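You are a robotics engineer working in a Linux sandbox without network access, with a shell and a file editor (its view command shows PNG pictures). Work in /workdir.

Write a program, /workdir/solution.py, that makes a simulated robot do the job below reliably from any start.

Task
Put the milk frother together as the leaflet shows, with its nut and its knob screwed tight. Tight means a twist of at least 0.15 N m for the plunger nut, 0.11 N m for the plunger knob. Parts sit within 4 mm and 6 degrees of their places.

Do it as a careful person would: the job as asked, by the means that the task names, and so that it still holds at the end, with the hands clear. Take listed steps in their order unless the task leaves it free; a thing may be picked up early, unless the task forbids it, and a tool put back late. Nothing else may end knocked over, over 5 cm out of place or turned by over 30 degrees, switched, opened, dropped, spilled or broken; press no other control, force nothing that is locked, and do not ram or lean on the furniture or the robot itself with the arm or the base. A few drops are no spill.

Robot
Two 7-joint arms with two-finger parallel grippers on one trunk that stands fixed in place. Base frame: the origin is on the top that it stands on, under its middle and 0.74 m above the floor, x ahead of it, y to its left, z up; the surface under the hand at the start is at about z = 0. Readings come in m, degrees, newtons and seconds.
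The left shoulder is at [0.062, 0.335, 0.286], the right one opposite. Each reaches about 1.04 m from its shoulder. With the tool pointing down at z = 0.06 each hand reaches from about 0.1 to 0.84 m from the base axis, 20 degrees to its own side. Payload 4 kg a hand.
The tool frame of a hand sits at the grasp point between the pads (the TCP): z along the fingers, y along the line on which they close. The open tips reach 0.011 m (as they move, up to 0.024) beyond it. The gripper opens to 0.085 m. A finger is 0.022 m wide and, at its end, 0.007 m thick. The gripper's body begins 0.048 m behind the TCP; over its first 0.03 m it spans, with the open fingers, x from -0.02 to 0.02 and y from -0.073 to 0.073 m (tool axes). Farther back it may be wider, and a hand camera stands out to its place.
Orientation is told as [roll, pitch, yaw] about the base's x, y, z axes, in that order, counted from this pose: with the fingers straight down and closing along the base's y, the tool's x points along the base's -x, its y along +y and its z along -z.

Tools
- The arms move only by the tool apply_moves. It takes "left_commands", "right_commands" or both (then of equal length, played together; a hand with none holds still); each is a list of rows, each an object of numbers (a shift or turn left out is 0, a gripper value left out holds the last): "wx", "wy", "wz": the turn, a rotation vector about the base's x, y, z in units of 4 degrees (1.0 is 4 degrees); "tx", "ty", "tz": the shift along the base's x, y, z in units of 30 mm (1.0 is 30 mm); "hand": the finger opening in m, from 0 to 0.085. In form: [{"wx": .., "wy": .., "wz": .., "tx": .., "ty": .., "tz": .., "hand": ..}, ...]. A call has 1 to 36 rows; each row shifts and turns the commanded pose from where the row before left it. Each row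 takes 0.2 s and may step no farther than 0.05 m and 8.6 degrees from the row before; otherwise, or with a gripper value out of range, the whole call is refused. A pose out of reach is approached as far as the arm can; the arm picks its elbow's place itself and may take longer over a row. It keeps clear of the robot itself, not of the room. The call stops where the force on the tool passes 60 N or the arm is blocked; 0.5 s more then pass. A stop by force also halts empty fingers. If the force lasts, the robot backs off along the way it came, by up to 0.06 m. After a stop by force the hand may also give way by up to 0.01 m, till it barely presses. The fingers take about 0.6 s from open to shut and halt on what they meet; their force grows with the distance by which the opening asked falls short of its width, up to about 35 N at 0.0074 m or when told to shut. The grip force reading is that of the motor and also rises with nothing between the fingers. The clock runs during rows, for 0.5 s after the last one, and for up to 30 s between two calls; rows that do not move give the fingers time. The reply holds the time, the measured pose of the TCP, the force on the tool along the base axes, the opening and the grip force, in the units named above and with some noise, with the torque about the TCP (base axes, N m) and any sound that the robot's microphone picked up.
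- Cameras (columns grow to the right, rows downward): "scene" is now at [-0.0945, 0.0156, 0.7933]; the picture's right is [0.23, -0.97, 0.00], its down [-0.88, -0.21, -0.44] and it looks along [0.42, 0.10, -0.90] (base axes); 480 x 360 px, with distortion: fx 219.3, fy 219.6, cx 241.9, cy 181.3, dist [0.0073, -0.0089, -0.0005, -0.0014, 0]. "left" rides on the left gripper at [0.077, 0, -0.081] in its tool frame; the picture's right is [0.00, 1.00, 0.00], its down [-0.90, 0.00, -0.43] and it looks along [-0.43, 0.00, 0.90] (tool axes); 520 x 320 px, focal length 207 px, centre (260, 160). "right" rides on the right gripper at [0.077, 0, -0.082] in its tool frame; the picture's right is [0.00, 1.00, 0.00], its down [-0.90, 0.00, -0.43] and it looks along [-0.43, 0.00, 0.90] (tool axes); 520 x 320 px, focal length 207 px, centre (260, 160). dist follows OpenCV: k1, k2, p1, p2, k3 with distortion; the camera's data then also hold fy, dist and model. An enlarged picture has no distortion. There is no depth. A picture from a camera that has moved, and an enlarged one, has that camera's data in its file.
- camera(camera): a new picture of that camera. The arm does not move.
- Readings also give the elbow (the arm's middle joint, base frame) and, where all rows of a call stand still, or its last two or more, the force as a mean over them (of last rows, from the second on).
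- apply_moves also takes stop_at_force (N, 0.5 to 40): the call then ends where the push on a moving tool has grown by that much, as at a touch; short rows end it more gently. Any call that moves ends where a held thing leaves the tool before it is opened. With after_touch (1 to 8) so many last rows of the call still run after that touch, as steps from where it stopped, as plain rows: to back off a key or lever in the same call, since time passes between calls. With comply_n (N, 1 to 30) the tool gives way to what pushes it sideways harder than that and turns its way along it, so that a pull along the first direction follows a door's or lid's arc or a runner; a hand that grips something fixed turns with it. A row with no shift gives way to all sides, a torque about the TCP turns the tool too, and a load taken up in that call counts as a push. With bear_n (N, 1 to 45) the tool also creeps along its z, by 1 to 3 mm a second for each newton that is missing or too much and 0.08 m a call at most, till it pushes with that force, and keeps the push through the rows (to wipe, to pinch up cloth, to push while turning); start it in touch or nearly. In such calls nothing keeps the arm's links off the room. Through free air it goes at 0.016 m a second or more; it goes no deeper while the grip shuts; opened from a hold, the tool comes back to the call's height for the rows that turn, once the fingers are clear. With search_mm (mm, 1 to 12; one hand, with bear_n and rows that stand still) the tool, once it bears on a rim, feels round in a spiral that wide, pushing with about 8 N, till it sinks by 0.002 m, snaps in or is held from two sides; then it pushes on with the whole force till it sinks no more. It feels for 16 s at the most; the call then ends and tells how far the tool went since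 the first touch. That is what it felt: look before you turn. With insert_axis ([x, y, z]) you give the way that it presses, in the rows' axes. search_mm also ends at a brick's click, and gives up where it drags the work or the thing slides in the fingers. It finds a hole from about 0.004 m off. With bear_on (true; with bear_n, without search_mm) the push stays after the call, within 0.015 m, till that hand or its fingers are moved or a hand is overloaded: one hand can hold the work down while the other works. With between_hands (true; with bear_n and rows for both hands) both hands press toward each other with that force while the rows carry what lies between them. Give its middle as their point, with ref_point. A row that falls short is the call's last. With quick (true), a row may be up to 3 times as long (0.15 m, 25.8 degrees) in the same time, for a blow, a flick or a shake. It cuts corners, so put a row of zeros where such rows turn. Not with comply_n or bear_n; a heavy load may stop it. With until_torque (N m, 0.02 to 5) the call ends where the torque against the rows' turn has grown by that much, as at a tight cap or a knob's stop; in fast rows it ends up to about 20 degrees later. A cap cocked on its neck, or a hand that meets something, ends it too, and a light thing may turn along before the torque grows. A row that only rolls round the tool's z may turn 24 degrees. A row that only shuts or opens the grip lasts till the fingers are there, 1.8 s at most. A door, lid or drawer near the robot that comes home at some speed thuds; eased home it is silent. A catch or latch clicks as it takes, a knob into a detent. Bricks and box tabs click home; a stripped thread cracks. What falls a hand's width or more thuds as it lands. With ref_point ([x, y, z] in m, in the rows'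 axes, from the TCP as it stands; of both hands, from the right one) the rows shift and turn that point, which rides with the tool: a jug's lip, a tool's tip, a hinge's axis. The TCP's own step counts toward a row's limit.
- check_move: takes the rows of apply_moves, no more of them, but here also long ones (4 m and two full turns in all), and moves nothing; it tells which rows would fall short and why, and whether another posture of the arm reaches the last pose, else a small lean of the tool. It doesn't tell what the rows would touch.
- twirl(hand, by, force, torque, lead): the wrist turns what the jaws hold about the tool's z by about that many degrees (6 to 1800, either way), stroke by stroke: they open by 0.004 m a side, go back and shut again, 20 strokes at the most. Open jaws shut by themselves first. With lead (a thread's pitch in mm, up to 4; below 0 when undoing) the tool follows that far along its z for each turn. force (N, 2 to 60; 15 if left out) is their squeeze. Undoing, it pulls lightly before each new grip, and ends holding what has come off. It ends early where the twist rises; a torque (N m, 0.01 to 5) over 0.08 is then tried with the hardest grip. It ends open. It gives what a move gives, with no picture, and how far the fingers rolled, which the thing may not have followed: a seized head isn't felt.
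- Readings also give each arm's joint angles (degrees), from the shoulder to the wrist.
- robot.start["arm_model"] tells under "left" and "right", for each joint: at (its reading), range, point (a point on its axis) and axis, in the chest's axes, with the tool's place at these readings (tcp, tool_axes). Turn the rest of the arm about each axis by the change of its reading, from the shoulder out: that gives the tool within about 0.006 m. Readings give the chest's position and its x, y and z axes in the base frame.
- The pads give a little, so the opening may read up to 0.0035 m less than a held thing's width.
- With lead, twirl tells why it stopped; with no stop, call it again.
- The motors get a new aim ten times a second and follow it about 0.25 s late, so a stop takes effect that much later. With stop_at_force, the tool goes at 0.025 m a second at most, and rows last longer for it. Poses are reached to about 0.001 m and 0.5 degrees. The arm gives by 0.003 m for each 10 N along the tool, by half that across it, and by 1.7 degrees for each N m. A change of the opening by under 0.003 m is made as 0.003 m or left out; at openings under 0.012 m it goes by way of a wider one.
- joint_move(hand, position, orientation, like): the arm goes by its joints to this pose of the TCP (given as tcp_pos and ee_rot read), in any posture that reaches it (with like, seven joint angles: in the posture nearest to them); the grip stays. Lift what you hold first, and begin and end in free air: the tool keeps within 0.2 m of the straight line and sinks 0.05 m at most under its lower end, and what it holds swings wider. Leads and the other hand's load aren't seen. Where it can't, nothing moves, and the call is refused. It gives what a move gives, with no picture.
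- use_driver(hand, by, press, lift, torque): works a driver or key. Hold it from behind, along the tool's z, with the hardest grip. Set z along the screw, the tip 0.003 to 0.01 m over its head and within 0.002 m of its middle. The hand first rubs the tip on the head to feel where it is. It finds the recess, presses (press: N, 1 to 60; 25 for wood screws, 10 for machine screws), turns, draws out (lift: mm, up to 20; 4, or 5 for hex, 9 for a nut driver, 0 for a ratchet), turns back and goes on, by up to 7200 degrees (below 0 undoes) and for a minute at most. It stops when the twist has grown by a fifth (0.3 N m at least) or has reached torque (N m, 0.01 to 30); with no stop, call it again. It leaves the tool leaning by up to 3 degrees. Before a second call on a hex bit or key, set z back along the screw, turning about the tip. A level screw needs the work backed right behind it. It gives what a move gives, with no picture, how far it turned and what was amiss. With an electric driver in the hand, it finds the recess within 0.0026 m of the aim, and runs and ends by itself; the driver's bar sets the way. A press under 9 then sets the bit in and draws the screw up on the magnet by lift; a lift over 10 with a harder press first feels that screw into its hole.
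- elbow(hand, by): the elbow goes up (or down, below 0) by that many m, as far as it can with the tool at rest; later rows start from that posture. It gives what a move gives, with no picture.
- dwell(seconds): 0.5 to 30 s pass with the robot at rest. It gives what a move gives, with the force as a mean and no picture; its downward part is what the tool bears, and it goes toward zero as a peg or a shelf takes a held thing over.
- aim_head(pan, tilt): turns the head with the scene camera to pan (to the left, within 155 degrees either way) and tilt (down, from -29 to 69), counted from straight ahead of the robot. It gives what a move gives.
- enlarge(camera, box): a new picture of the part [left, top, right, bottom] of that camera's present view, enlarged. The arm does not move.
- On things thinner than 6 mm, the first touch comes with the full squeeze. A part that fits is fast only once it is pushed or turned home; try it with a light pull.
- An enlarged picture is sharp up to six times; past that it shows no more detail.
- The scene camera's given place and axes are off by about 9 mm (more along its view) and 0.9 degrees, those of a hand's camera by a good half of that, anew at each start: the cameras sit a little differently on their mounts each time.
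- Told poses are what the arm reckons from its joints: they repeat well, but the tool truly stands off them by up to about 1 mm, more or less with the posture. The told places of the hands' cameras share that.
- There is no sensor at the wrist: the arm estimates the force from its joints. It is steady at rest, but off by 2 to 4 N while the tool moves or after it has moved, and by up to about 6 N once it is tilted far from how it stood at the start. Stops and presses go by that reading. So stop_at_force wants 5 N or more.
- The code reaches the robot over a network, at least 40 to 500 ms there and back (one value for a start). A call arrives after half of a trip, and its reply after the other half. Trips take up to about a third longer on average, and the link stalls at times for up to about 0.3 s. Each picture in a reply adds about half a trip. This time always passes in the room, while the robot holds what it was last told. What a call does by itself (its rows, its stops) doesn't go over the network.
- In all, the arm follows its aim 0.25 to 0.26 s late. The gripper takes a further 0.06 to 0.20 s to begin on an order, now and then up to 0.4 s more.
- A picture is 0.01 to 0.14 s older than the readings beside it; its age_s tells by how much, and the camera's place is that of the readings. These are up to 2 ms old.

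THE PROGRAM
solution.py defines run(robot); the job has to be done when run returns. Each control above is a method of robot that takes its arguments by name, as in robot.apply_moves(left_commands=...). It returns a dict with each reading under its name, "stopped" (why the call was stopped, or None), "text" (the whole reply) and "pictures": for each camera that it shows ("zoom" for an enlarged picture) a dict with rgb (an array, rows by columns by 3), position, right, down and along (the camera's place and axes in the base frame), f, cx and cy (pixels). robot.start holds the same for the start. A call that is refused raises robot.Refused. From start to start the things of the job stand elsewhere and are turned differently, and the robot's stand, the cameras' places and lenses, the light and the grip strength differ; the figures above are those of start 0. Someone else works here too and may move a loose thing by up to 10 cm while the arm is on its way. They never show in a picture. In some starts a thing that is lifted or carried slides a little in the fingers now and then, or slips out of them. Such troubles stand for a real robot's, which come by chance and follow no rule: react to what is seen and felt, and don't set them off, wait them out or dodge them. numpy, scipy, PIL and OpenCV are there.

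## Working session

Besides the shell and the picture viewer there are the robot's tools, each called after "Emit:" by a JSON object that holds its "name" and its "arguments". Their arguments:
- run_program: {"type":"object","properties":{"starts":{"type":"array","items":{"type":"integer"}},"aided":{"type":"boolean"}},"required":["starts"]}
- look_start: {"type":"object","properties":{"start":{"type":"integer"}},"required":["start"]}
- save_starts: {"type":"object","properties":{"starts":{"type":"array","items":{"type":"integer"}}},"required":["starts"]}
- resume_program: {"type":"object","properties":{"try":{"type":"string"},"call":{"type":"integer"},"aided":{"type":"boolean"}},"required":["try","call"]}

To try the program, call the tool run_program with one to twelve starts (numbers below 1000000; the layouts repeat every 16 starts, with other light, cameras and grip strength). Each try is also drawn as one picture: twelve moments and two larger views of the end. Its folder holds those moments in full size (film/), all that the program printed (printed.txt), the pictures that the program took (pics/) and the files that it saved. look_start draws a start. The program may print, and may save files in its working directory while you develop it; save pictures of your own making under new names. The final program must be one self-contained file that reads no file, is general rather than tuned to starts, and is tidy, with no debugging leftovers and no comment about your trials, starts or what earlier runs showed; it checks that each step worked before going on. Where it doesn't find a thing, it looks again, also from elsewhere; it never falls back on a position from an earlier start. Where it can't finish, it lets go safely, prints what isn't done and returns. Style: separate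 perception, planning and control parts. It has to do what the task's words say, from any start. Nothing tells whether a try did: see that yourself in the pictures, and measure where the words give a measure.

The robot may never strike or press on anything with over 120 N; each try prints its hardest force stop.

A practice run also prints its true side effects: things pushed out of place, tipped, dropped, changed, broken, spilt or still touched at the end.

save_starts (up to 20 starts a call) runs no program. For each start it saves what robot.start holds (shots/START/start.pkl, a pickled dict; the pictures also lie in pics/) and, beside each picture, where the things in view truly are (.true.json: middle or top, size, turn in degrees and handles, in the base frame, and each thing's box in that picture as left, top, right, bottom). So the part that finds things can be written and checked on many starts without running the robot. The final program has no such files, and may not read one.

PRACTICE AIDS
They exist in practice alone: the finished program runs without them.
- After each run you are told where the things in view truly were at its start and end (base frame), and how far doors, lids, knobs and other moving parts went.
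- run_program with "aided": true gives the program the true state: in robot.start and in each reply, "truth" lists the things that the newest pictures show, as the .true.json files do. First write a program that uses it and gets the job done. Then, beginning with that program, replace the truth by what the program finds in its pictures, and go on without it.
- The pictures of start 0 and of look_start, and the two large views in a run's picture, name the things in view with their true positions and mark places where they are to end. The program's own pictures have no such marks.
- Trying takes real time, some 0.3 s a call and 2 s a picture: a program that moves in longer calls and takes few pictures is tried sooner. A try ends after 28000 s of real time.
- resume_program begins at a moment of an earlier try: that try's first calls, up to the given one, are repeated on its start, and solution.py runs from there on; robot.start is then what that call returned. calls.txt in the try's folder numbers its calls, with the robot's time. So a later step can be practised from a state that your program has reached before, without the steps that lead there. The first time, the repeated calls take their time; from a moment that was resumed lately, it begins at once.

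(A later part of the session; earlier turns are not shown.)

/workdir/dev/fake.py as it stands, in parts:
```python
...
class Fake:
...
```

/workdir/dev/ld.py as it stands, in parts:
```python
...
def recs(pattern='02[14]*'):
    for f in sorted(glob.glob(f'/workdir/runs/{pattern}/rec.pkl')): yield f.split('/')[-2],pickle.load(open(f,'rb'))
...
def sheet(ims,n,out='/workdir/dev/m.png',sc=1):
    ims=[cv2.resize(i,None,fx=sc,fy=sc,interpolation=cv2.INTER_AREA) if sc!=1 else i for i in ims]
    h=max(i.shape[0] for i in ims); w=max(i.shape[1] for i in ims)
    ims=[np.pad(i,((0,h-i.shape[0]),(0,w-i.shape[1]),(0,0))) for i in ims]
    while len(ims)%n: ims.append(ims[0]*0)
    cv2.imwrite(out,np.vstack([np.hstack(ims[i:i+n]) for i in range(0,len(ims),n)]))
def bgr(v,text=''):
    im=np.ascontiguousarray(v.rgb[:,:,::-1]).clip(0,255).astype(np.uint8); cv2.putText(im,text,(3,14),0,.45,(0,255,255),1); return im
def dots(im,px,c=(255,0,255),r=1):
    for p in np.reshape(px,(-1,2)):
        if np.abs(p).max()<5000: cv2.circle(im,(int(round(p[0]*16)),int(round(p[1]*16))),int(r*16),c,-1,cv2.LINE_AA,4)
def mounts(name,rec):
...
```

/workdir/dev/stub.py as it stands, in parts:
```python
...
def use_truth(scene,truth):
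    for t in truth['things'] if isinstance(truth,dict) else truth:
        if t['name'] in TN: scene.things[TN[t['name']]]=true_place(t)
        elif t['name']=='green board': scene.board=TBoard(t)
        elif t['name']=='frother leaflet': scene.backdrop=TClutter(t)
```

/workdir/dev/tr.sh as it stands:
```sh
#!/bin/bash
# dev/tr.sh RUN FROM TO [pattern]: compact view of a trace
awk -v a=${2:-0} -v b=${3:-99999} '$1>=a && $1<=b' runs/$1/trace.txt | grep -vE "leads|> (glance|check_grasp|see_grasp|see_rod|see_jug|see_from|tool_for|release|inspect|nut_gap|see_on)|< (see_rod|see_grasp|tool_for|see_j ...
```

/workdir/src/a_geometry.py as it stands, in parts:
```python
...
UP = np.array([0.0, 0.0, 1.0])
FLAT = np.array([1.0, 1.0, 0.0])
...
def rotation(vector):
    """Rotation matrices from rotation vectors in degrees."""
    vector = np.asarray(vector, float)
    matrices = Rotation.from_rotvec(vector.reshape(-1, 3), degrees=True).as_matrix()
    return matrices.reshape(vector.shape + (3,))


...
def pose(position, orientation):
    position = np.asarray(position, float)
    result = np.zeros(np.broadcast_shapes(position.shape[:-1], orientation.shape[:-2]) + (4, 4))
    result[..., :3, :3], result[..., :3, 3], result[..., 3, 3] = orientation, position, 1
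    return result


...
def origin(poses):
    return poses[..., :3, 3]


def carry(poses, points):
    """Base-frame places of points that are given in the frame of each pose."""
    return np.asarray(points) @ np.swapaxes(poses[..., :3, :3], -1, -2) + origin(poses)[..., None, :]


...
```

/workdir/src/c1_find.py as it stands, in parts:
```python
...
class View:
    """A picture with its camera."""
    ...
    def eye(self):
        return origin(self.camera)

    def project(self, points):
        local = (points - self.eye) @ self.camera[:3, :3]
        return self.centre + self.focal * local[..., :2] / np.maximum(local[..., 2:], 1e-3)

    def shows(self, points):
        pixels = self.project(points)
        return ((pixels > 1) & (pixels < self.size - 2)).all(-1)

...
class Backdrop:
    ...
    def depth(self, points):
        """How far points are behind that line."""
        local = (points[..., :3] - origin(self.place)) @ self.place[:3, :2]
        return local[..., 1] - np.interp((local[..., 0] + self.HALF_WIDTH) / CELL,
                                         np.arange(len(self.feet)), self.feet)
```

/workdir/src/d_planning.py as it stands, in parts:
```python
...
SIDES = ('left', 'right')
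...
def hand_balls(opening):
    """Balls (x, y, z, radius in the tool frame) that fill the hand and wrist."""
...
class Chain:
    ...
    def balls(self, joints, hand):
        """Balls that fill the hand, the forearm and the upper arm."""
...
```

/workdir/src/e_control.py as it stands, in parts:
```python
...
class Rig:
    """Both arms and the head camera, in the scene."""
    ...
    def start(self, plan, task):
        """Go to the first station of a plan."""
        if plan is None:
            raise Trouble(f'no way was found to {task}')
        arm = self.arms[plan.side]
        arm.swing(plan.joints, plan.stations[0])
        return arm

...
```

```bash
cd /workdir && dev/tr.sh 027_start3 172 296 | grep -v "^ [0-9]* [0-9.]* \. grip\|upthrust" | cut -c1-170; dev/tr.sh 027_start3 356 363
```

```text
 172 270.8 * truth plunger [0.373, 0.328, 0.085] -113.0 [0.066, 0.066, 0.15]
 172 270.8 * truth coarse sieve [0.372, 0.329, 0.02] -130.0 [0.068, 0.068, 0.011]
 172 270.8 * truth fine sieve [0.372, 0.329, 0.041] -89.0 [0.068, 0.068, 0.011]
 172 270.8 * truth sieve spacer [0.372, 0.329, 0.03] -130.0 [0.018, 0.018, 0.011]
 172 270.8 * truth plunger nut [0.373, 0.329, 0.06] -52.0 [0.026, 0.026, 0.014]
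 172 270.8 ! stopped: row 12 force | z 0.1561 F [-1.9, 0.5, 0.0] []
 172 270.8  touch left [372 329.2 152] tilt 179.5 -> True | at [372 329.2 156.1] tilt 179.5 open 0.0055 grip 20.2 F [-1.9 0.5 0] q [15 14 18 124 -5 44 -114]
 173 271.8  grip left 0.0175 | at [372 329.2 156] tilt 179.5 open 0.0180 grip 0.1 F [-1.7 0.4 -0.2] q [15 14 18 124 -5 44 -114]
 174 273.4  go left [372.2 328.5 241] tilt 179.5 | at [372.1 328.7 241.7] tilt 179.5 open 0.0180 grip 0.0 F [-1.1 1 -1.2] q [17 5 18 114 -1 61 -119]
 174 273.4 start reach the nut Plan(right 14 [33 61 0 46 -57 87 -72])
 175 282.7  swing right [453.7 233.3 240] tilt 122.0 | at [453.7 232.9 239.8] tilt 122.0 open 0.0380 grip 0.0 F [-0.9 -3.2 0.7] q [33 60 2 46 -59 88 -72]
 175 282.7 start reach the rod Plan(left 1 [-0 4 0 111 -0 65 -120])
 176 284.3  swing left [373.5 328.8 266] tilt 180.0 | at [373.1 328.4 266.1] tilt 179.9 open 0.0180 grip 0.0 F [-1.5 1.1 -0.2] q [1 4 1 111 0 66 -120]
 178 284.3 lying plunger with its sieves [371.7 328.2 10] tilt 0.0 score 0.68 
 178 284.3 < hands_to_plunger -> (left, Plan(right 14 [33 61 0 46 -57 87 -72])) cpu 5.6
 179 286.0  grip right 0.0456 | at [453.7 232.9 240] tilt 122.0 open 0.0461 grip 0.0 F [-0.8 -2.9 0.6] q [33 60 2 46 -59 88 -72]
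 180 287.8 * truth frother leaflet [0.518, -0.003, 0.133] -132.0 [0.42, 0.193, 0.265]
 180 287.8  go right [413.6 278.2 102.8] tilt 122.0 | at [413.3 279.2 102.6] tilt 121.9 open 0.0461 grip 0.1 F [-1.5 -2.2 1.2] q [38 70 -1 52 -60 75 -62]
 181 287.8 standing nut [372.4 329.3 52.9] moved [0.7 1 2.9] score 0.75 truth centre [0.373, 0.329, 0.06] yaw -52.0
 184 292.3  go right [381.7 318.2 70.9] tilt 122.0 | at [381 317.6 71] tilt 122.0 open 0.0461 grip 0.1 F [-1.3 -3.4 1.4] q [41 73 -2 51 -62 70 -62]
 185 293.5  grip right 0 | at [381.7 317.5 71.1] tilt 122.0 open 0.0261 grip 21.6 F [-0.8 -2.8 1.7] q [41 73 -2 51 -62 70 -62]
 185 293.5 > run_nut_down left right [371.7 328.2 10]
 186 294.8  grip left 0.016 | at [373.1 328.4 265.8] tilt 179.9 open 0.0148 grip 0.0 F [-1.5 1.1 -0.2] q [1 4 1 111 0 66 -120]
 187 302.2  spin left -281.8 | at [373.5 328.7 265.6] tilt 179.8 open 0.0148 grip 0.1 F [-2.1 0.7 -0.4] q [-12 4 -12 111 1 65 161]
 188 302.2 standing rod end [372.5 327.6 10] moved [0.8 -0.6 0] score 0.69 truth centre [0.372, 0.328, 0.085] yaw -113.0
 191 306.4  go left [372.5 327.6 156] tilt 180.0 | at [372.5 326.7 155] tilt 179.7 open 0.0148 grip 0.0 F [-2.6 1.9 0] q [-10 14 -12 123 5 43 156]
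 192 307.6  grip left 0 | at [372.5 327.1 155.2] tilt 179.6 open 0.0055 grip 19.9 F [-1.3 2 0.1] q [-10 14 -12 123 5 43 156]
 193 315.4 * truth plunger [0.372, 0.328, 0.085] -32.0 [0.066, 0.066, 0.15]
 193 315.4 * truth coarse sieve [0.371, 0.328, 0.02] -49.0 [0.068, 0.068, 0.011]
 193 315.4 * truth fine sieve [0.371, 0.328, 0.042] -9.0 [0.068, 0.068, 0.011]
 193 315.4 * truth sieve spacer [0.371, 0.328, 0.031] -49.0 [0.018, 0.018, 0.011]
 194 316.6 * truth plunger [0.372, 0.328, 0.085] -8.0 [0.066, 0.066, 0.15]
 194 316.6 * truth coarse sieve [0.371, 0.328, 0.02] -25.0 [0.068, 0.068, 0.011]
 194 316.6 * truth fine sieve [0.371, 0.328, 0.042] 15.0 [0.068, 0.068, 0.011]
 194 316.6 * truth sieve spacer [0.371, 0.328, 0.031] -25.0 [0.018, 0.018, 0.011]
 194 316.6  spin left 0.0009 | at [372.6 327.7 155.4] tilt 179.6 open 0.0055 grip 20.3 F [0 1.7 -0.8] q [44 18 54 125 -20 46 -138]
 195 317.6  grip left 0.016 | at [372.2 327.4 156] tilt 179.6 open 0.0159 grip 0.1 F [-2.8 0.6 0.3] q [44 18 55 125 -20 46 -139]
 196 317.6 standing fine sieve [371.3 328.2 36] moved [-1.2 0.6 0] score 0.60 truth centre [0.372, 0.328, 0.042] yaw 15.0
 197 317.6 standing nut [371.6 328.9 52.6] moved [0.3 0.7 2.5] score 0.77 truth centre [0.372, 0.328, 0.06] yaw -52.0
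 197 317.6 < nut_gap -> 0.005526 cpu 0.3
 198 326.3  spin left -300.7 | at [371.8 327.4 155.4] tilt 179.7 open 0.0159 grip 0.0 F [-1.5 -0.2 0.1] q [-8 14 -11 123 4 43 133]
 199 327.3  grip left 0 | at [372.9 327.6 155.8] tilt 179.6 open 0.0055 grip 20.5 F [-1.6 0.8 1.2] q [-8 14 -11 123 4 43 134]
 200 335.1 * truth plunger [0.372, 0.328, 0.085] -164.0 [0.066, 0.066, 0.15]
 200 335.1 * truth coarse sieve [0.372, 0.329, 0.02] 179.0 [0.068, 0.068, 0.011]
 200 335.1 * truth fine sieve [0.372, 0.329, 0.042] -143.0 [0.068, 0.068, 0.011]
 200 335.1 * truth sieve spacer [0.372, 0.329, 0.031] 179.0 [0.018, 0.018, 0.011]
 200 335.1 * truth plunger nut [0.372, 0.329, 0.059] -52.0 [0.026, 0.026, 0.014]
 201 336.3 * truth plunger [0.372, 0.328, 0.085] -148.0 [0.066, 0.066, 0.15]
 201 336.3 * truth coarse sieve [0.372, 0.329, 0.02] -165.0 [0.068, 0.068, 0.011]
 201 336.3 * truth fine sieve [0.372, 0.329, 0.042] -127.0 [0.068, 0.068, 0.011]
 201 336.3 * truth sieve spacer [0.372, 0.329, 0.031] -165.0 [0.018, 0.018, 0.011]
 201 336.3  spin left 0.0009 | at [372.9 327.3 156] tilt 179.6 open 0.0055 grip 19.7 F [-1.1 3.7 -0.5] q [49 20 61 125 -24 48 -158]
 202 337.3  grip left 0.016 | at [372.3 326.8 155.7] tilt 179.7 open 0.0159 grip 0.0 F [-2.4 0.8 0] q [49 20 61 125 -24 48 -158]
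 203 337.3 standing fine sieve [372.4 328.4 36.3] moved [1.1 0.2 0.3] score 0.65 truth centre [0.372, 0.33, 0.042] yaw -127.0
 204 337.3 standing nut [371.4 329 52.1] moved [-1 0.6 1.8] score 0.72 truth centre [0.372, 0.329, 0.059] yaw -52.0
 204 337.3 < nut_gap -> 0.004796 cpu 0.3
 206 346.8  spin left -320.3 | at [372 326.6 156.1] tilt 179.9 open 0.0159 grip 0.0 F [-2 0.3 -0.9] q [-7 14 -9 123 3 43 131]
 207 348.0  grip left 0 | at [372.3 326.9 155.9] tilt 179.7 open 0.0055 grip 20.5 F [-2.4 0.9 -0.6] q [-7 14 -9 123 4 44 131]
 208 355.8 * truth plunger [0.372, 0.328, 0.086] 134.0 [0.066, 0.066, 0.15]
 208 355.8 * truth coarse sieve [0.372, 0.329, 0.02] 117.0 [0.068, 0.068, 0.011]
 208 355.8 * truth fine sieve [0.372, 0.329, 0.042] 156.0 [0.068, 0.068, 0.011]
 208 355.8 * truth sieve spacer [0.372, 0.329, 0.031] 117.0 [0.018, 0.018, 0.011]
 209 357.0 * truth plunger [0.373, 0.328, 0.086] 146.0 [0.066, 0.066, 0.15]
 209 357.0 * truth coarse sieve [0.372, 0.329, 0.021] 129.0 [0.068, 0.068, 0.011]
 209 357.0 * truth fine sieve [0.373, 0.329, 0.043] 167.0 [0.068, 0.068, 0.011]
 209 357.0 * truth sieve spacer [0.373, 0.329, 0.032] 129.0 [0.018, 0.018, 0.011]
 209 357.0  spin left 0.0009 | at [372 327.4 156.3] tilt 179.5 open 0.0055 grip 19.9 F [-2.4 0.6 1.4] q [50 20 63 125 -24 48 -161]
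 210 358.2  grip left 0.016 | at [372.2 327.5 155.6] tilt 179.5 open 0.0159 grip 0.1 F [-1.6 0.7 -0.4] q [50 21 63 125 -24 48 -161]
 211 358.2 standing fine sieve [373.3 326.7 37.2] moved [0.9 -1.7 0.9] score 0.56 truth centre [0.372, 0.329, 0.043] yaw 167.0
 213 367.4  spin left -322.6 | at [372.6 326.8 155.9] tilt 179.7 open 0.0159 grip 0.2 F [-2.4 1.3 1.3] q [-7 14 -9 123 4 43 129]
 214 368.6  grip left 0 | at [372.4 327 155.7] tilt 179.5 open 0.0055 grip 20.2 F [-2.4 1 1.1] q [-7 14 -9 123 4 43 128]
 215 376.3 * truth plunger [0.372, 0.328, 0.086] 83.0 [0.066, 0.066, 0.15]
 215 376.3 * truth coarse sieve [0.372, 0.328, 0.021] 66.0 [0.068, 0.068, 0.011]
 215 376.3 * truth fine sieve [0.372, 0.328, 0.043] 105.0 [0.068, 0.068, 0.011]
 215 376.3 * truth sieve spacer [0.372, 0.328, 0.032] 66.0 [0.018, 0.018, 0.011]
 216 377.5 * truth plunger [0.372, 0.328, 0.086] 108.0 [0.066, 0.066, 0.15]
 216 377.5 * truth coarse sieve [0.372, 0.328, 0.021] 91.0 [0.068, 0.068, 0.011]
 216 377.5 * truth fine sieve [0.372, 0.328, 0.043] 129.0 [0.068, 0.068, 0.011]
 216 377.5 * truth sieve spacer [0.372, 0.328, 0.032] 91.0 [0.018, 0.018, 0.011]
 216 377.5  spin left 0.0009 | at [372.5 327.2 156.1] tilt 179.5 open 0.0055 grip 20.2 F [-2.3 0.3 2.5] q [50 20 63 125 -24 48 -163]
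 217 378.5  grip left 0.016 | at [372.4 326.9 155.7] tilt 179.8 open 0.0159 grip 0.0 F [-2.5 1.4 -1.1] q [49 20 62 125 -25 48 -162]
 218 378.5 standing fine sieve [373.2 324.5 38.2] moved [-0.1 -2.2 1] score 0.56 truth centre [0.372, 0.328, 0.044] yaw 129.0
 220 387.8  spin left -324.2 | at [372.5 327.4 155.6] tilt 179.9 open 0.0159 grip 0.1 F [-1.4 -0.5 0.1] q [-8 14 -10 123 4 43 129]
 221 389.2  grip left 0 | at [372.4 327.5 155.6] tilt 179.7 open 0.0055 grip 20.2 F [-1.6 -0.5 0.5] q [-8 14 -10 123 4 43 129]
 222 397.0 * truth plunger [0.372, 0.328, 0.087] 27.0 [0.066, 0.066, 0.15]
 222 397.0 * truth coarse sieve [0.371, 0.328, 0.022] 10.0 [0.068, 0.068, 0.011]
 222 397.0 * truth fine sieve [0.371, 0.328, 0.044] 48.0 [0.068, 0.068, 0.011]
 222 397.0 * truth sieve spacer [0.371, 0.328, 0.033] 10.0 [0.018, 0.018, 0.011]
 223 398.2 * truth plunger [0.372, 0.328, 0.088] 52.0 [0.066, 0.066, 0.15]
 223 398.2 * truth coarse sieve [0.372, 0.328, 0.022] 35.0 [0.068, 0.068, 0.011]
 223 398.2 * truth fine sieve [0.372, 0.328, 0.044] 73.0 [0.068, 0.068, 0.011]
 223 398.2 * truth sieve spacer [0.372, 0.328, 0.033] 35.0 [0.018, 0.018, 0.011]
 223 398.2  spin left 0.0009 | at [372.7 327.5 156.5] tilt 179.4 open 0.0055 grip 20.5 F [-1.8 1.2 0.5] q [50 20 63 125 -24 48 -163]
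 224 399.2  grip left 0.016 | at [372.1 327 155.6] tilt 179.7 open 0.0159 grip 0.1 F [-1.9 1.7 -1.1] q [49 20 62 125 -24 48 -162]
 225 399.2 standing fine sieve [372.3 324.8 39] moved [-0.9 0.3 0.8] score 0.61 truth centre [0.372, 0.328, 0.045] yaw 73.0
 227 408.5  spin left -324.3 | at [372.4 327.1 155.8] tilt 179.7 open 0.0159 grip 0.0 F [-1.8 0.4 -1.1] q [-7 14 -10 123 4 43 129]
 228 409.7  grip left 0 | at [372.3 327.2 155.6] tilt 179.6 open 0.0055 grip 20.5 F [-2.2 0.5 -1.1] q [-7 14 -10 123 4 43 129]
 229 417.5 * truth plunger [0.372, 0.328, 0.089] -32.0 [0.066, 0.066, 0.15]
 229 417.5 * truth coarse sieve [0.371, 0.329, 0.023] -49.0 [0.068, 0.068, 0.011]
 229 417.5 * truth fine sieve [0.371, 0.329, 0.045] -11.0 [0.068, 0.068, 0.011]
 229 417.5 * truth sieve spacer [0.371, 0.329, 0.034] -49.0 [0.018, 0.018, 0.011]
 230 418.7 * truth plunger [0.372, 0.328, 0.088] -7.0 [0.066, 0.066, 0.15]
 230 418.7 * truth coarse sieve [0.371, 0.328, 0.023] -24.0 [0.068, 0.068, 0.011]
 230 418.7 * truth fine sieve [0.371, 0.328, 0.045] 14.0 [0.068, 0.068, 0.011]
 230 418.7 * truth sieve spacer [0.371, 0.328, 0.034] -24.0 [0.018, 0.018, 0.011]
 230 418.7  spin left 0.0009 | at [372.4 327.2 156] tilt 179.4 open 0.0055 grip 20.5 F [-0.4 2.4 0.1] q [50 20 62 125 -24 47 -163]
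 231 419.7  grip left 0.016 | at [372.2 327 155.3] tilt 179.7 open 0.0159 grip 0.1 F [-1.3 -0.1 0.5] q [49 20 62 125 -24 48 -162]
 232 419.7 standing fine sieve [371.9 325.3 39.8] moved [-0.5 0.5 0.8] score 0.63 truth centre [0.371, 0.328, 0.045] yaw 14.0
 234 429.0  spin left -324.4 | at [372.2 327.5 155.8] tilt 179.7 open 0.0159 grip 0.1 F [-1.3 1.6 -1.6] q [-8 14 -10 123 4 43 130]
 235 430.2  grip left 0 | at [372.2 327.5 155.7] tilt 179.6 open 0.0055 grip 19.8 F [-1.1 2.4 -1.8] q [-8 14 -10 123 4 44 129]
 236 438.0 * truth plunger [0.372, 0.328, 0.089] -91.0 [0.066, 0.066, 0.15]
 236 438.0 * truth coarse sieve [0.371, 0.329, 0.024] -108.0 [0.068, 0.068, 0.011]
 236 438.0 * truth fine sieve [0.371, 0.329, 0.046] -70.0 [0.068, 0.068, 0.011]
 236 438.0 * truth sieve spacer [0.371, 0.329, 0.035] -108.0 [0.018, 0.018, 0.011]
 237 439.2 * truth plunger [0.372, 0.328, 0.089] -67.0 [0.066, 0.066, 0.15]
 237 439.2 * truth coarse sieve [0.371, 0.329, 0.024] -84.0 [0.068, 0.068, 0.011]
 237 439.2 * truth fine sieve [0.371, 0.328, 0.046] -45.0 [0.068, 0.068, 0.011]
 237 439.2 * truth sieve spacer [0.371, 0.329, 0.035] -84.0 [0.018, 0.018, 0.011]
 237 439.2  spin left 0.0009 | at [372.7 326.8 156.1] tilt 179.3 open 0.0052 grip 20.2 F [-0.9 2.2 1.9] q [50 20 62 125 -24 47 -163]
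 238 440.2  grip left 0.016 | at [371.8 327.1 155.9] tilt 179.7 open 0.0159 grip 0.0 F [-1.5 0.2 -0.7] q [49 20 62 125 -24 47 -162]
 239 440.2 standing fine sieve [372.2 327.3 40.7] moved [0.4 1.9 0.9] score 0.62 truth centre [0.371, 0.329, 0.046] yaw -45.0
 241 449.5  spin left -323.9 | at [372.8 326.7 155.5] tilt 179.6 open 0.0159 grip 0.0 F [-3.4 2 -2.2] q [-8 14 -10 123 4 43 129]
 242 450.5  grip left 0 | at [372.7 326.8 155.4] tilt 179.4 open 0.0055 grip 20.2 F [-3.7 1.6 -1.5] q [-8 14 -10 123 4 44 129]
 243 458.3 * truth plunger [0.372, 0.328, 0.09] -142.0 [0.066, 0.066, 0.15]
 243 458.3 * truth coarse sieve [0.372, 0.329, 0.024] -159.0 [0.068, 0.068, 0.011]
 243 458.3 * truth fine sieve [0.372, 0.329, 0.046] -121.0 [0.068, 0.068, 0.011]
 243 458.3 * truth sieve spacer [0.372, 0.329, 0.035] -159.0 [0.018, 0.018, 0.011]
 244 459.4 * truth plunger [0.372, 0.328, 0.09] -137.0 [0.066, 0.066, 0.15]
 244 459.4 * truth coarse sieve [0.372, 0.329, 0.024] -154.0 [0.068, 0.068, 0.011]
 244 459.4 * truth fine sieve [0.372, 0.329, 0.046] -116.0 [0.068, 0.068, 0.011]
 244 459.4 * truth sieve spacer [0.372, 0.329, 0.035] -154.0 [0.018, 0.018, 0.011]
 244 459.4  spin left 0.0009 | at [372.6 327.4 155.6] tilt 179.5 open 0.0055 grip 20.1 F [-1.3 0.6 0.6] q [48 20 60 125 -23 47 -163]
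 245 460.6  grip left 0.016 | at [372.5 327.4 155.7] tilt 179.5 open 0.0159 grip 0.1 F [-1.2 0.9 -0.3] q [48 20 60 125 -23 47 -163]
 246 460.6 standing fine sieve [374.5 324.9 41.5] moved [2.3 -2.3 0.7] score 0.57 truth centre [0.372, 0.329, 0.047] yaw -116.0
 248 470.0  spin left -325.4 | at [372.7 327 156] tilt 179.6 open 0.0159 grip 0.0 F [0.1 0.8 -0.2] q [-9 14 -11 123 4 43 130]
 249 471.2  grip left 0 | at [372.7 327.1 155.9] tilt 179.5 open 0.0055 grip 20.6 F [0.1 1 -0.2] q [-9 14 -11 123 5 44 130]
 250 479.0 * truth plunger [0.371, 0.328, 0.09] -135.0 [0.066, 0.066, 0.15]
 250 479.0 * truth coarse sieve [0.371, 0.329, 0.025] -152.0 [0.068, 0.068, 0.011]
 250 479.0 * truth sieve spacer [0.371, 0.329, 0.036] -152.0 [0.018, 0.018, 0.011]
 251 480.2 * truth coarse sieve [0.372, 0.328, 0.024] -152.0 [0.068, 0.068, 0.011]
 251 480.2 * truth fine sieve [0.372, 0.328, 0.046] -115.0 [0.068, 0.068, 0.011]
 251 480.2 * truth sieve spacer [0.372, 0.328, 0.035] -152.0 [0.018, 0.018, 0.011]
 251 480.2  spin left 0.0009 | at [373 327 155.4] tilt 179.6 open 0.0055 grip 20.7 F [0 3.6 1.2] q [48 20 60 125 -23 47 -162]
 252 481.2  grip left 0.016 | at [372.1 326.9 155.7] tilt 179.7 open 0.0159 grip 0.0 F [-1.4 1.2 -1.7] q [48 20 60 125 -23 47 -162]
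 253 481.2 standing fine sieve [372.6 327.5 41.1] moved [-1.9 2.5 -0.4] score 0.59 truth centre [0.372, 0.329, 0.047] yaw -115.0
 254 481.2 standing nut [371.8 327.9 52] moved [-0.8 0.4 -3.1] score 0.64 truth centre [0.372, 0.328, 0.059] yaw -52.0
 254 481.2 < nut_gap -> -0.0001263 cpu 0.3
 256 490.9  spin left -323.7 | at [372.6 326.8 155.9] tilt 179.6 open 0.0159 grip 0.0 F [-1.7 1.5 -0.5] q [-8 14 -11 123 4 43 130]
 257 492.1  grip left 0 | at [372.2 327.1 155.7] tilt 179.6 open 0.0055 grip 20.6 F [-1.5 1.8 0] q [-8 14 -11 123 4 43 130]
 259 501.1  spin left 0.0009 | at [372.9 327.6 155.6] tilt 179.6 open 0.0055 grip 20.4 F [-0.3 3.1 -0.7] q [48 20 60 125 -23 47 -162]
 260 502.1  grip left 0.016 | at [372.8 327.3 155.5] tilt 179.7 open 0.0159 grip 0.0 F [-2.7 0.8 -0.8] q [48 20 60 125 -23 47 -162]
 261 502.1 standing fine sieve [371 330.2 41] moved [-1.6 2.7 -0.1] score 0.72 truth centre [0.372, 0.329, 0.047] yaw -115.0
 262 502.1 standing nut [369 330.9 52.7] moved [-2 0.7 -2.3] score 0.66 truth centre [0.372, 0.328, 0.059] yaw -52.0
 262 502.1 < nut_gap -> 0.0007067 cpu 0.4
 262 502.1 > turn_nut_tight left right [371.7 328.2 10]
 263 504.2  go left [372.7 327.1 200.5] tilt 179.7 | at [371.9 327.3 200.6] tilt 179.7 open 0.0159 grip 0.0 F [-1 1.7 -0.7] q [59 16 72 121 -18 55 -166]
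 264 505.2  grip left 0 | at [371.9 327.4 200.5] tilt 179.7 open 0.0000 grip 17.7 F [-1 1.7 -0.7] q [59 16 72 121 -18 55 -166]
 265 507.6 * truth plunger [0.372, 0.329, 0.085] -134.0 [0.066, 0.066, 0.15]
 265 507.6 * truth coarse sieve [0.372, 0.33, 0.02] -151.0 [0.068, 0.068, 0.011]
 265 507.6 * truth fine sieve [0.372, 0.33, 0.041] -115.0 [0.068, 0.068, 0.011]
 265 507.6 * truth sieve spacer [0.372, 0.33, 0.03] -152.0 [0.018, 0.018, 0.011]
 265 507.6 * truth plunger nut [0.372, 0.329, 0.054] -52.0 [0.026, 0.026, 0.014]
 265 507.6  touch right 0.001 -> False | at [381.5 318.1 65.1] tilt 122.1 open 0.0261 grip 22.1 F [-1.8 -3.5 5.7] q [41 74 -2 50 -61 70 -62]
 266 509.4  grip right 0.0356 | at [381.4 318.1 65] tilt 122.1 open 0.0360 grip 0.0 F [-1.2 -2.7 2.5] q [41 74 -2 50 -61 70 -62]
 267 509.4 standing rod end [372.5 328.6 10] moved [0.8 0.4 0] score 0.66 truth centre [0.372, 0.329, 0.085] yaw -134.0
 268 510.6  go left [372.5 328.6 186] tilt 179.7 | at [372.7 328.5 186.1] tilt 179.7 open 0.0000 grip 16.9 F [-2.8 0.6 1.1] q [58 19 74 122 -23 54 -161]
 277 520.4  grip right 0 | at [381.5 318.2 65.4] tilt 122.1 open 0.0261 grip 22.0 F [-1.4 -2.1 2.5] q [41 74 -2 50 -61 70 -62]
 278 522.2 * truth plunger nut [0.372, 0.329, 0.054] -76.0 [0.026, 0.026, 0.014]
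 279 523.2  grip right 0.0356 | at [376.1 314.5 63.2] tilt 122.0 open 0.0360 grip 0.1 F [0.8 -2.1 -0.7] q [38 63 -12 84 -87 39 -42]
 280 525.2  go right [381.5 318.2 65.2] tilt 122.1 | at [381.5 318.5 65.1] tilt 122.2 open 0.0360 grip 0.1 F [-0.9 -3.6 1.1] q [41 74 -4 51 -60 69 -62]
 281 526.4  grip right 0 | at [381.7 318.5 65.2] tilt 122.1 open 0.0261 grip 22.2 F [-0.7 -2.2 0.8] q [41 74 -4 51 -60 69 -62]
 282 528.1 * truth fine sieve [0.373, 0.331, 0.041] -117.0 [0.068, 0.068, 0.011]
 282 528.1 * truth plunger nut [0.373, 0.33, 0.054] -89.0 [0.026, 0.026, 0.014]
 283 529.1  grip right 0.0356 | at [376.4 316.4 65.4] tilt 122.2 open 0.0357 grip 0.1 F [0.6 -1.9 -0.2] q [38 62 -13 83 -86 38 -43]
 284 531.2  go right [381.5 318.2 65.2] tilt 122.1 | at [381.3 317.9 64.3] tilt 122.1 open 0.0357 grip 0.0 F [-0.8 -2.6 0.8] q [40 74 -5 51 -59 69 -62]
 285 532.4  grip right 0 | at [382.8 318.5 65.1] tilt 122.1 open 0.0255 grip 21.4 F [0.6 -0.7 1.6] q [40 74 -5 50 -59 69 -62]
 286 534.2 * truth plunger nut [0.373, 0.33, 0.054] -91.0 [0.026, 0.026, 0.014]
 287 535.6  grip right 0.0356 | at [377.2 316.6 64.8] tilt 122.0 open 0.0357 grip 0.0 F [0.7 -2.4 -0.1] q [37 63 -15 83 -85 37 -42]
 288 537.6  go right [381.5 318.2 65.2] tilt 122.1 | at [380.6 315.9 64.8] tilt 122.0 open 0.0357 grip 0.1 F [-0.4 -3 2.3] q [40 74 -6 51 -58 69 -63]
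 289 538.6  grip right 0 | at [383.3 317.2 65.4] tilt 122.1 open 0.0255 grip 21.8 F [2.3 1.7 0.9] q [40 74 -6 50 -58 68 -63]
 290 540.4 * truth plunger nut [0.373, 0.328, 0.054] -93.0 [0.026, 0.026, 0.014]
 291 541.8  grip right 0.0356 | at [377 314.3 65.3] tilt 122.0 open 0.0357 grip 0.0 F [1.8 -1.6 -0.1] q [36 63 -17 84 -84 35 -42]
 292 543.8  go right [381.5 318.2 65.2] tilt 122.1 | at [378.9 316.9 65.6] tilt 122.4 open 0.0357 grip 0.1 F [-2.1 -3.2 0.6] q [40 74 -8 51 -56 68 -64]
 294 545.8  grip left 0.012 | at [372.6 328.3 185.5] tilt 179.7 open 0.0119 grip 0.1 F [-1.1 -0.4 -0.4] q [58 19 74 122 -23 54 -161]
 295 547.2  go left [372.4 328 270.5] tilt 179.7 | at [372.3 327.9 270.7] tilt 179.6 open 0.0119 grip 0.0 F [-1.6 0.3 -0.5] q [76 22 100 112 -22 73 -158]
 296 549.6  go right [451.8 232.7 240] tilt 122.0 | at [451.8 232 239.4] tilt 121.8 open 0.0357 grip 0.1 F [-2 -1.3 0.7] q [30 61 -7 46 -52 85 -74]
 296 549.6 < attempt -> True cpu 10.9
 296 549.6 > attempt put the plunger back into the jug .
 296 549.6 > into_jug plunger with its sieves
 296 549.6 > pick plunger with its sieves
 296 549.6 > approach plunger with its sieves (left, right)
 296 549.6 < rest right array(578, 4) -> Plan(right 3 [30 8 0 99 0 73 -30]) cpu 0.2
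 296 549.6 start make room Plan(right 3 [30 8 0 99 0 73 -30])
 356 661.3 * truth plunger knob [0.247, 0.052, 0.225] 112.0 [0.03, 0.03, 0.026]
 356 661.3  go right [247.6 52.1 240] tilt 180.0 | at [247.6 52.4 240.2] tilt 180.0 open 0.0296 grip 22.0 F [0.7 -0.2 -0.6] q [57 20 -9 95 3 65 143]
 357 661.3 held knob [247.3 53.6 211.9] tilt 0.4 in tool [-0.4 1.2 28.3] tilt 179.6 moved [-0.4 1.1 -0.3] score 0.69 truth centre [0.247, 0.052, 0.225] yaw 112.0
 357 661.3 > start_on_rod
 357 661.3 > carry_to_jug
 357 661.3 < rest left array(868, 4) -> Plan(left 1 [-15 8 0 99 -0 73 -105]) cpu 0.4
 357 661.3 start make room Plan(left 1 [-15 8 0 99 -0 73 -105])
 358 665.0  swing left [407.7 423.2 300] tilt 180.0 | at [407.7 423.3 300.2] tilt 179.9 open 0.0360 grip 0.1 F [-1.2 0.6 -0.4] q [-14 8 1 99 -0 73 -105]
 358 665.0 start fit the knob Plan(right 1 [53 27 0 77 -0 76 127])
 359 666.6 * truth plunger knob [0.356, 0.065, 0.259] 82.0 [0.03, 0.03, 0.026]
 359 666.6  swing right [356.5 65.8 274] tilt 179.6 | at [356.7 65.3 273.9] tilt 179.4 open 0.0296 grip 21.9 F [-0.1 -0.3 1] q [53 27 0 77 -0 76 127]
 360 670.4 * truth plunger knob [0.355, 0.065, 0.258] -176.0 [0.03, 0.03, 0.026]
 360 670.4  spin right 289.1 | at [354.9 65.2 272.9] tilt 179.6 open 0.0296 grip 21.6 F [0 -1.1 1.8] q [21 70 -114 77 75 117 175]
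 361 671.2 * truth plunger knob [0.353, 0.083, 0.257] -176.0 [0.03, 0.03, 0.026]
 362 672.0 * truth plunger knob [0.35, 0.093, 0.257] -177.0 [0.03, 0.03, 0.026]
 363 672.9 * truth plunger knob [0.349, 0.101, 0.256] -177.0 [0.03, 0.03, 0.026]
 363 672.9 TROUBLE the right arm did not get there
 363 672.9 TROUBLE the right arm did not get there
 363 672.9 TROUBLE the right arm did not get there
 363 672.9 TROUBLE the right arm did not get there
 363 672.9 > let_go
 363 672.9 > set_down
 363 672.9 start put the knob down Plan(right 7 [62 10 0 108 0 62 148])
```

```bash
cd /workdir && dev/tr.sh 027_start3 138 159 | grep -v "truth frother\|truth plunger \[\|truth coarse\|truth fine\|truth sieve" | cut -c1-180; cat > /tmp/l1.py <<'EOF'
exec(open('/workdir/dev/ld.py').read())
import json
sys.path.insert(0,'/workdir/dev'); import fake
F=fake.Fake(3); rig=Rig(F); sc=rig.scene; use_truth(sc,F.start['truth']); T=sc.backdrop
pic=lambda n:(lambda j,im:dict(j,rgb=im[:,:,::-1]))(json.load(open(f'/workdir/runs/027_start3/pics/{n}.json')),cv2.imread(f'/workdir/runs/027_start3/pics/{n}.png'))
import os; print(sorted(os.listdir('/workdir/runs/027_start3/pics'))[:8])
ch=rig.arms['right'].chain
for q in ([33,60,2,46,-59,88,-72],[38,70,-1,52,-60,75,-62],[41,73,-2,51,-62,70,-62],[38,63,-12,84,-87,39,-42]):
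    b=ch.balls(np.array(q,float),hand_balls(.046)); l=(b[:,:3]-origin(T.place))@T.place[:3,:3]; l[:,1]+=.0965
    room=np.maximum(.56*l[:,2]-.83*T.depth(b),l[:,2]-.28)-b[:,3]; i=np.argsort(room)[:4]
    print(q); print(np.c_[i,l[i],b[i,3],room[i]].round(3))
EOF
python /tmp/l1.py
```

```text
 138 215.3  grip right 0 | at [222.8 171.9 36.9] tilt 170.1 open 0.0261 grip 22.2 F [1.4 0.1 1.6] q [76 45 -1 95 16 36 105]
 139 218.9 * truth plunger nut [0.211, 0.169, 0.22] -80.0 [0.026, 0.026, 0.014]
 139 218.9  go right [208.4 168.3 240] tilt 170.0 | at [208.5 168.4 240.2] tilt 170.0 open 0.0261 grip 22.1 F [1.7 0 0.1] q [77 28 -3 82 11 65 111]
 140 218.9 held nut [209.3 170.2 214] tilt 0.1 in tool [3.3 1.4 26] tilt 170.1 moved [-0.5 1.2 0.7] score 0.76 truth centre [0.211, 0.169, 0.22] yaw -80.0
 140 218.9 > start_on_rod
 140 218.9 > carry_to_jug
 140 218.9 start fit the nut Plan(right 1 [62 22 0 85 10 71 100])
 141 221.4 * truth plunger nut [0.327, 0.063, 0.259] -109.0 [0.026, 0.026, 0.014]
 141 221.4  swing right [325.1 64.4 278.3] tilt 170.1 | at [325.9 64 278.4] tilt 169.8 open 0.0261 grip 21.7 F [0.9 0.3 -0.1] q [63 22 2 85 10 71 100]
 142 221.4 rim [320.1 107.5 115] share 1.00 mount [0 0 -0] truth centre [0.308, 0.12, 0.063] yaw 43.0
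 143 221.4 standing rod end [320.8 107.7 14] moved [0.7 0.2 0] score 0.80 truth centre [0.321, 0.107, 0.089] yaw -174.0
 144 221.4 held nut [326.1 65.4 252.5] tilt 0.3 in tool [4.7 1.4 25.5] tilt 170.1 moved [-1.5 0.3 0.2] score 0.77 truth centre [0.327, 0.064, 0.258] yaw -109.0
 145 224.7 * truth plunger nut [0.321, 0.105, 0.172] -109.0 [0.026, 0.026, 0.014]
 146 225.8 * truth plunger nut [0.323, 0.107, 0.173] -109.0 [0.026, 0.026, 0.014]
 147 226.8  go right [320.7 106.2 192.9] tilt 170.1 | at [320.7 106.3 193.1] tilt 169.9 open 0.0261 grip 21.7 F [0.8 1.7 0.2] q [65 31 0 87 11 61 95]
 148 228.4 * truth plunger nut [0.322, 0.106, 0.171] -109.0 [0.026, 0.026, 0.014]
 148 228.4 ! stopped: row 5 force | z 0.1910 F [0.9, 0.9, 1.8] []
 148 228.4  touch right [320.7 106.2 180.9] tilt 170.1 -> True | at [320.6 106.2 191] tilt 169.9 open 0.0261 grip 22.4 F [0.9 0.9 1.8] q [65 31 0 87 11 60 95]
 149 230.0 * truth plunger nut [0.327, 0.063, 0.259] -109.0 [0.026, 0.026, 0.014]
 149 230.0  go right [325.9 64 278.4] tilt 169.8 | at [325.1 63.7 278.5] tilt 170.3 open 0.0261 grip 22.0 F [1.8 1.4 -0.3] q [61 22 -1 85 10 71 100]
 150 230.0 standing rod end [320.7 107.8 14] moved [0.6 0.3 0] score 0.81 truth centre [0.321, 0.107, 0.089] yaw -174.0
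 151 230.0 held nut [325.7 64.9 252.4] tilt 0.2 in tool [4.1 1.3 25.7] tilt 170.1 moved [0.6 -0.2 -0.1] score 0.77 truth centre [0.327, 0.063, 0.258] yaw -109.0
 152 233.2 * truth plunger nut [0.323, 0.106, 0.173] -109.0 [0.026, 0.026, 0.014]
 153 234.2  go right [320.1 106.6 193.1] tilt 170.1 | at [320 106.5 193.1] tilt 169.9 open 0.0261 grip 22.0 F [1.6 0.4 1.2] q [65 31 -0 87 12 60 95]
 154 236.8 * truth plunger nut [0.321, 0.106, 0.162] -109.0 [0.026, 0.026, 0.014]
 154 236.8  touch right [320.1 106.6 181.1] tilt 170.1 -> False | at [319.5 106.8 181.5] tilt 170.0 open 0.0261 grip 21.7 F [1 0.7 1.8] q [65 32 -0 88 12 59 94]
 154 236.8 < start_on_rod -> [325.9 64 278.4] tilt 169.8 cpu 1.9
 155 239.8 * truth plunger nut [0.321, 0.106, 0.106] -109.0 [0.026, 0.026, 0.014]
 155 239.8  touch right 0.005 -> False | at [319.4 106.5 126] tilt 169.9 open 0.0261 grip 21.5 F [1.2 0.9 1.4] q [65 36 -0 92 13 50 92]
 156 240.8 * truth plunger nut [0.321, 0.106, 0.064] -112.0 [0.026, 0.026, 0.014]
 156 240.8  grip right 0.0381 | at [319.3 106.5 126.1] tilt 169.9 open 0.0380 grip 0.1 F [1.2 0.8 1.6] q [65 36 -0 92 13 50 92]
 157 242.8  go right [325.9 64 278.4] tilt 169.8 | at [326 64 279.3] tilt 170.0 open 0.0380 grip 0.1 F [0.9 0.9 0.3] q [62 22 -0 85 10 71 100]
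 158 242.8 standing rod end [321.2 107.5 14] moved [1.1 -0 -0] score 0.81 truth centre [0.321, 0.106, 0.089] yaw -174.0
 159 242.8 standing nut [321.2 107.5 53] moved [0 0 -4] score 0.35 truth centre [0.321, 0.106, 0.064] yaw -112.0
 159 242.8 < see_on_rod -> 0.03902 cpu 0.1
 159 242.8 < attempt -> True cpu 7.2
 159 242.8 > attempt screw the nut tight .
 159 242.8 > screw_nut
 159 242.8 > hands_to_plunger
 159 242.8 < workplace [321.2 107.5 14] tilt 0.0 -> (left, [373.5 328.8 10]) cpu 3.2
 159 242.8 > out_of_jug left
 159 242.8 < rest right array(578, 4) -> Plan(right 2 [30 -4 0 112 0 72 90]) cpu 0.2
 159 242.8 start make room Plan(right 2 [30 -4 0 112 0 72 90])
['000_left.json', '000_left.png', '000_right.json', '000_right.png', '000_scene.json', '000_scene.png', '003_zoom.json', '003_zoom.png']
[33, 60, 2, 46, -59, 88, -72]
[[19.    -0.104  0.101  0.368  0.048  0.074]
 [14.    -0.135  0.067  0.279  0.024  0.077]
 [20.    -0.098  0.134  0.389  0.048  0.077]
 [13.    -0.117  0.026  0.228  0.024  0.082]]
[38, 70, -1, 52, -60, 75, -62]
[[21.    -0.104  0.098  0.264  0.048  0.018]
 [22.    -0.065  0.092  0.289  0.055  0.03 ]
 [20.    -0.109  0.065  0.243  0.048  0.034]
 [19.    -0.114  0.031  0.221  0.048  0.05 ]]
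[41, 73, -2, 51, -62, 70, -62]
[[21.    -0.111  0.06   0.234  0.048  0.033]
 [22.    -0.072  0.056  0.26   0.055  0.044]
 [20.    -0.117  0.027  0.213  0.048  0.049]
 [23.    -0.028  0.053  0.29   0.055  0.064]]
[38, 63, -12, 84, -87, 39, -42]
[[21.     0.002  0.016  0.222  0.048  0.063]
 [22.     0.029  0.021  0.26   0.055  0.073]
 [14.    -0.076 -0.058  0.089  0.024  0.074]
 [20.    -0.017 -0.012  0.201  0.048  0.074]]
```

```bash
cd /workdir && ls runs/027_start3/film; python - <<'EOF'
import cv2,glob
f=sorted(glob.glob('/workdir/runs/027_start3/film/*'))
print([ (x,cv2.imread(x).shape) for x in f if x.endswith('png')][7])
im=cv2.imread([x for x in f if x.endswith('png')][7]); h,w=im.shape[:2]
cv2.imwrite('/workdir/dev/m.png',cv2.resize(im[:int(h*.6),int(w*.2):int(w*.8)],None,fx=3,fy=3,interpolation=cv2.INTER_CUBIC))
EOF
```

```text
00_0s.png
01_33s.png
02_74s.png
03_97s.png
04_139s.png
05_177s.png
06_250s.png
07_326s.png
08_458s.png
09_574s.png
10_754s.png
11_826s.png
('/workdir/runs/027_start3/film/07_326s.png', (400, 640, 3))
```

View /workdir/dev/m.png

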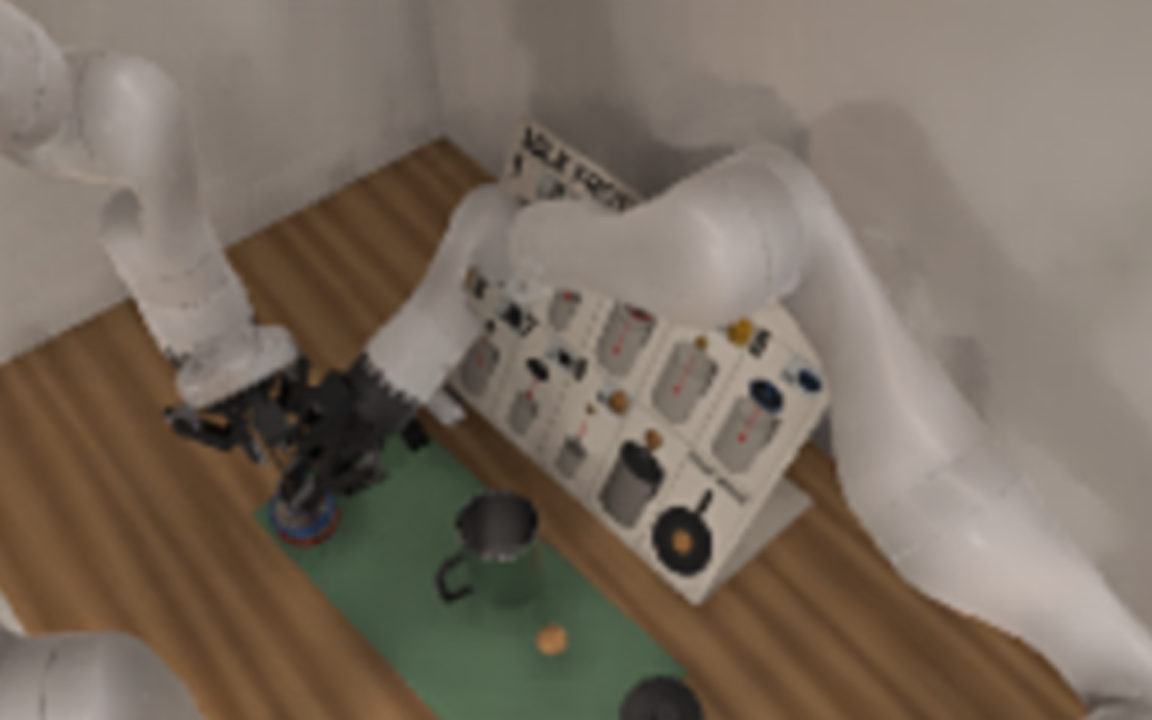

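```bash
cd /workdir && cat > /tmp/l2.py <<'EOF'
exec(open('/workdir/dev/ld.py').read())
ims=[]
for name,rec in recs('024_start2[03]'):
    M=mounts(name,rec)
    for r in rec:
        if r['cam']=='scene' : continue
        v=View(r['picture'],M.get(r['cam'],np.eye(4)))
        t=r['truth'].get('frother leaflet')
        if t is None or v.focal>330: continue
        P=pose(np.array(t['centre'])*FLAT,rotation(t['yaw']*UP))
        if v.shows(carry(P,[(x,0,.2) for x in(-.21,.21)])).sum()<1: continue
        im=bgr(v,name+r['tag'])
        for d,c in ((.134,(0,0,255)),(.179,(255,0,0))):
            s=np.linspace(0,1,30)
            for x in (-.21,.21): dots(im,v.project(carry(P,np.c_[0*s+x,-.0965+d*s,.265*s])),c)
            dots(im,v.project(carry(P,np.c_[-.21+.42*s,-.0965+d+0*s,.265+0*s])),c)
        ims.append(im)
print(len(ims))
for name,rec in list(recs('024_start2[0138]')):
    r=[r for r in rec if r['cam']=='scene'][0]; v=View(r['picture']); t=r['truth']['frother leaflet']; P=pose(np.array(t['centre'])*FLAT,rotation(t['yaw']*UP))
    im=bgr(v,name)
    for d,c in ((.134,(0,0,255)),(.179,(255,0,0))):
        s=np.linspace(0,1,30)
        for x in (-.21,.21): dots(im,v.project(carry(P,np.c_[0*s+x,-.0965+d*s,.265*s])),c)
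        dots(im,v.project(carry(P,np.c_[-.21+.42*s,-.0965+d+0*s,.265+0*s])),c)
    ims.insert(0,im)
sheet(ims[:9],3)
EOF
python /tmp/l2.py
```

```text
0
```

View /workdir/dev/m.png

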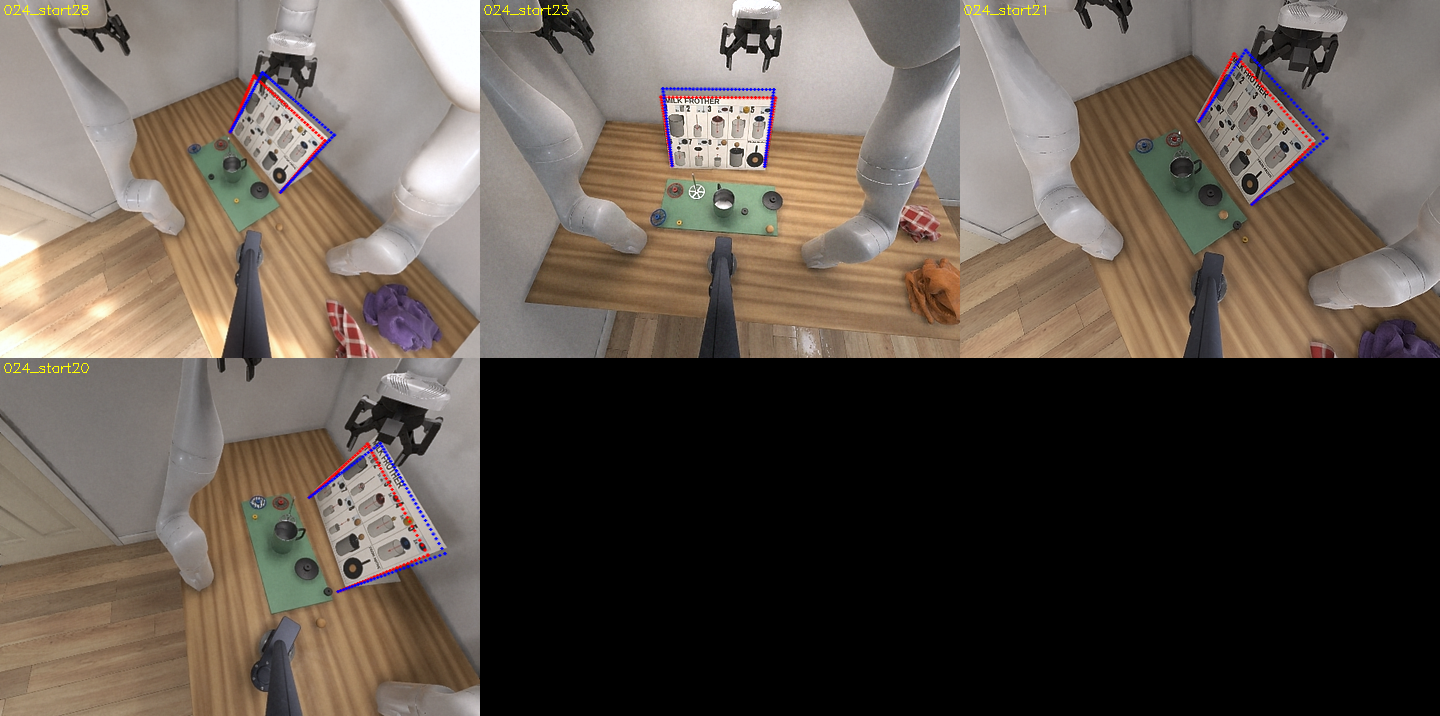

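```bash
cd /workdir && cat > /tmp/l2.py <<'EOF'
exec(open('/workdir/dev/ld.py').read())
import json
ims=[]
for k in range(16):
    s=pickle.load(open(f'/workdir/shots/{k}/start.pkl','rb'))
    t=[t for t in json.load(open(f'/workdir/shots/{k}/pics/000_scene.true.json'))['things'] if 'leaf' in t['name']][0]
    P=pose(np.array(t['centre'])*FLAT,rotation(t['yaw']*UP))
    for c in SIDES:
        v=View(s['pictures'][c])
        if v.shows(carry(P,[(x,.06,.265) for x in np.linspace(-.21,.21,9)])).sum()<2: continue
        im=bgr(v,f'{k}{c}')
        for d,c in ((.134,(0,0,255)),(.19,(255,0,0))):
            u=np.linspace(0,1,30)
            for x in (-.21,.21): dots(im,v.project(carry(P,np.c_[0*u+x,-.0965+d*u,.265*u])),c)
            dots(im,v.project(carry(P,np.c_[-.21+.42*u,-.0965+d+0*u,.265+0*u])),c)
        ims.append(im)
print(len(ims))
sheet(ims[:6],3)
EOF
python /tmp/l2.py
```

```text
19
```

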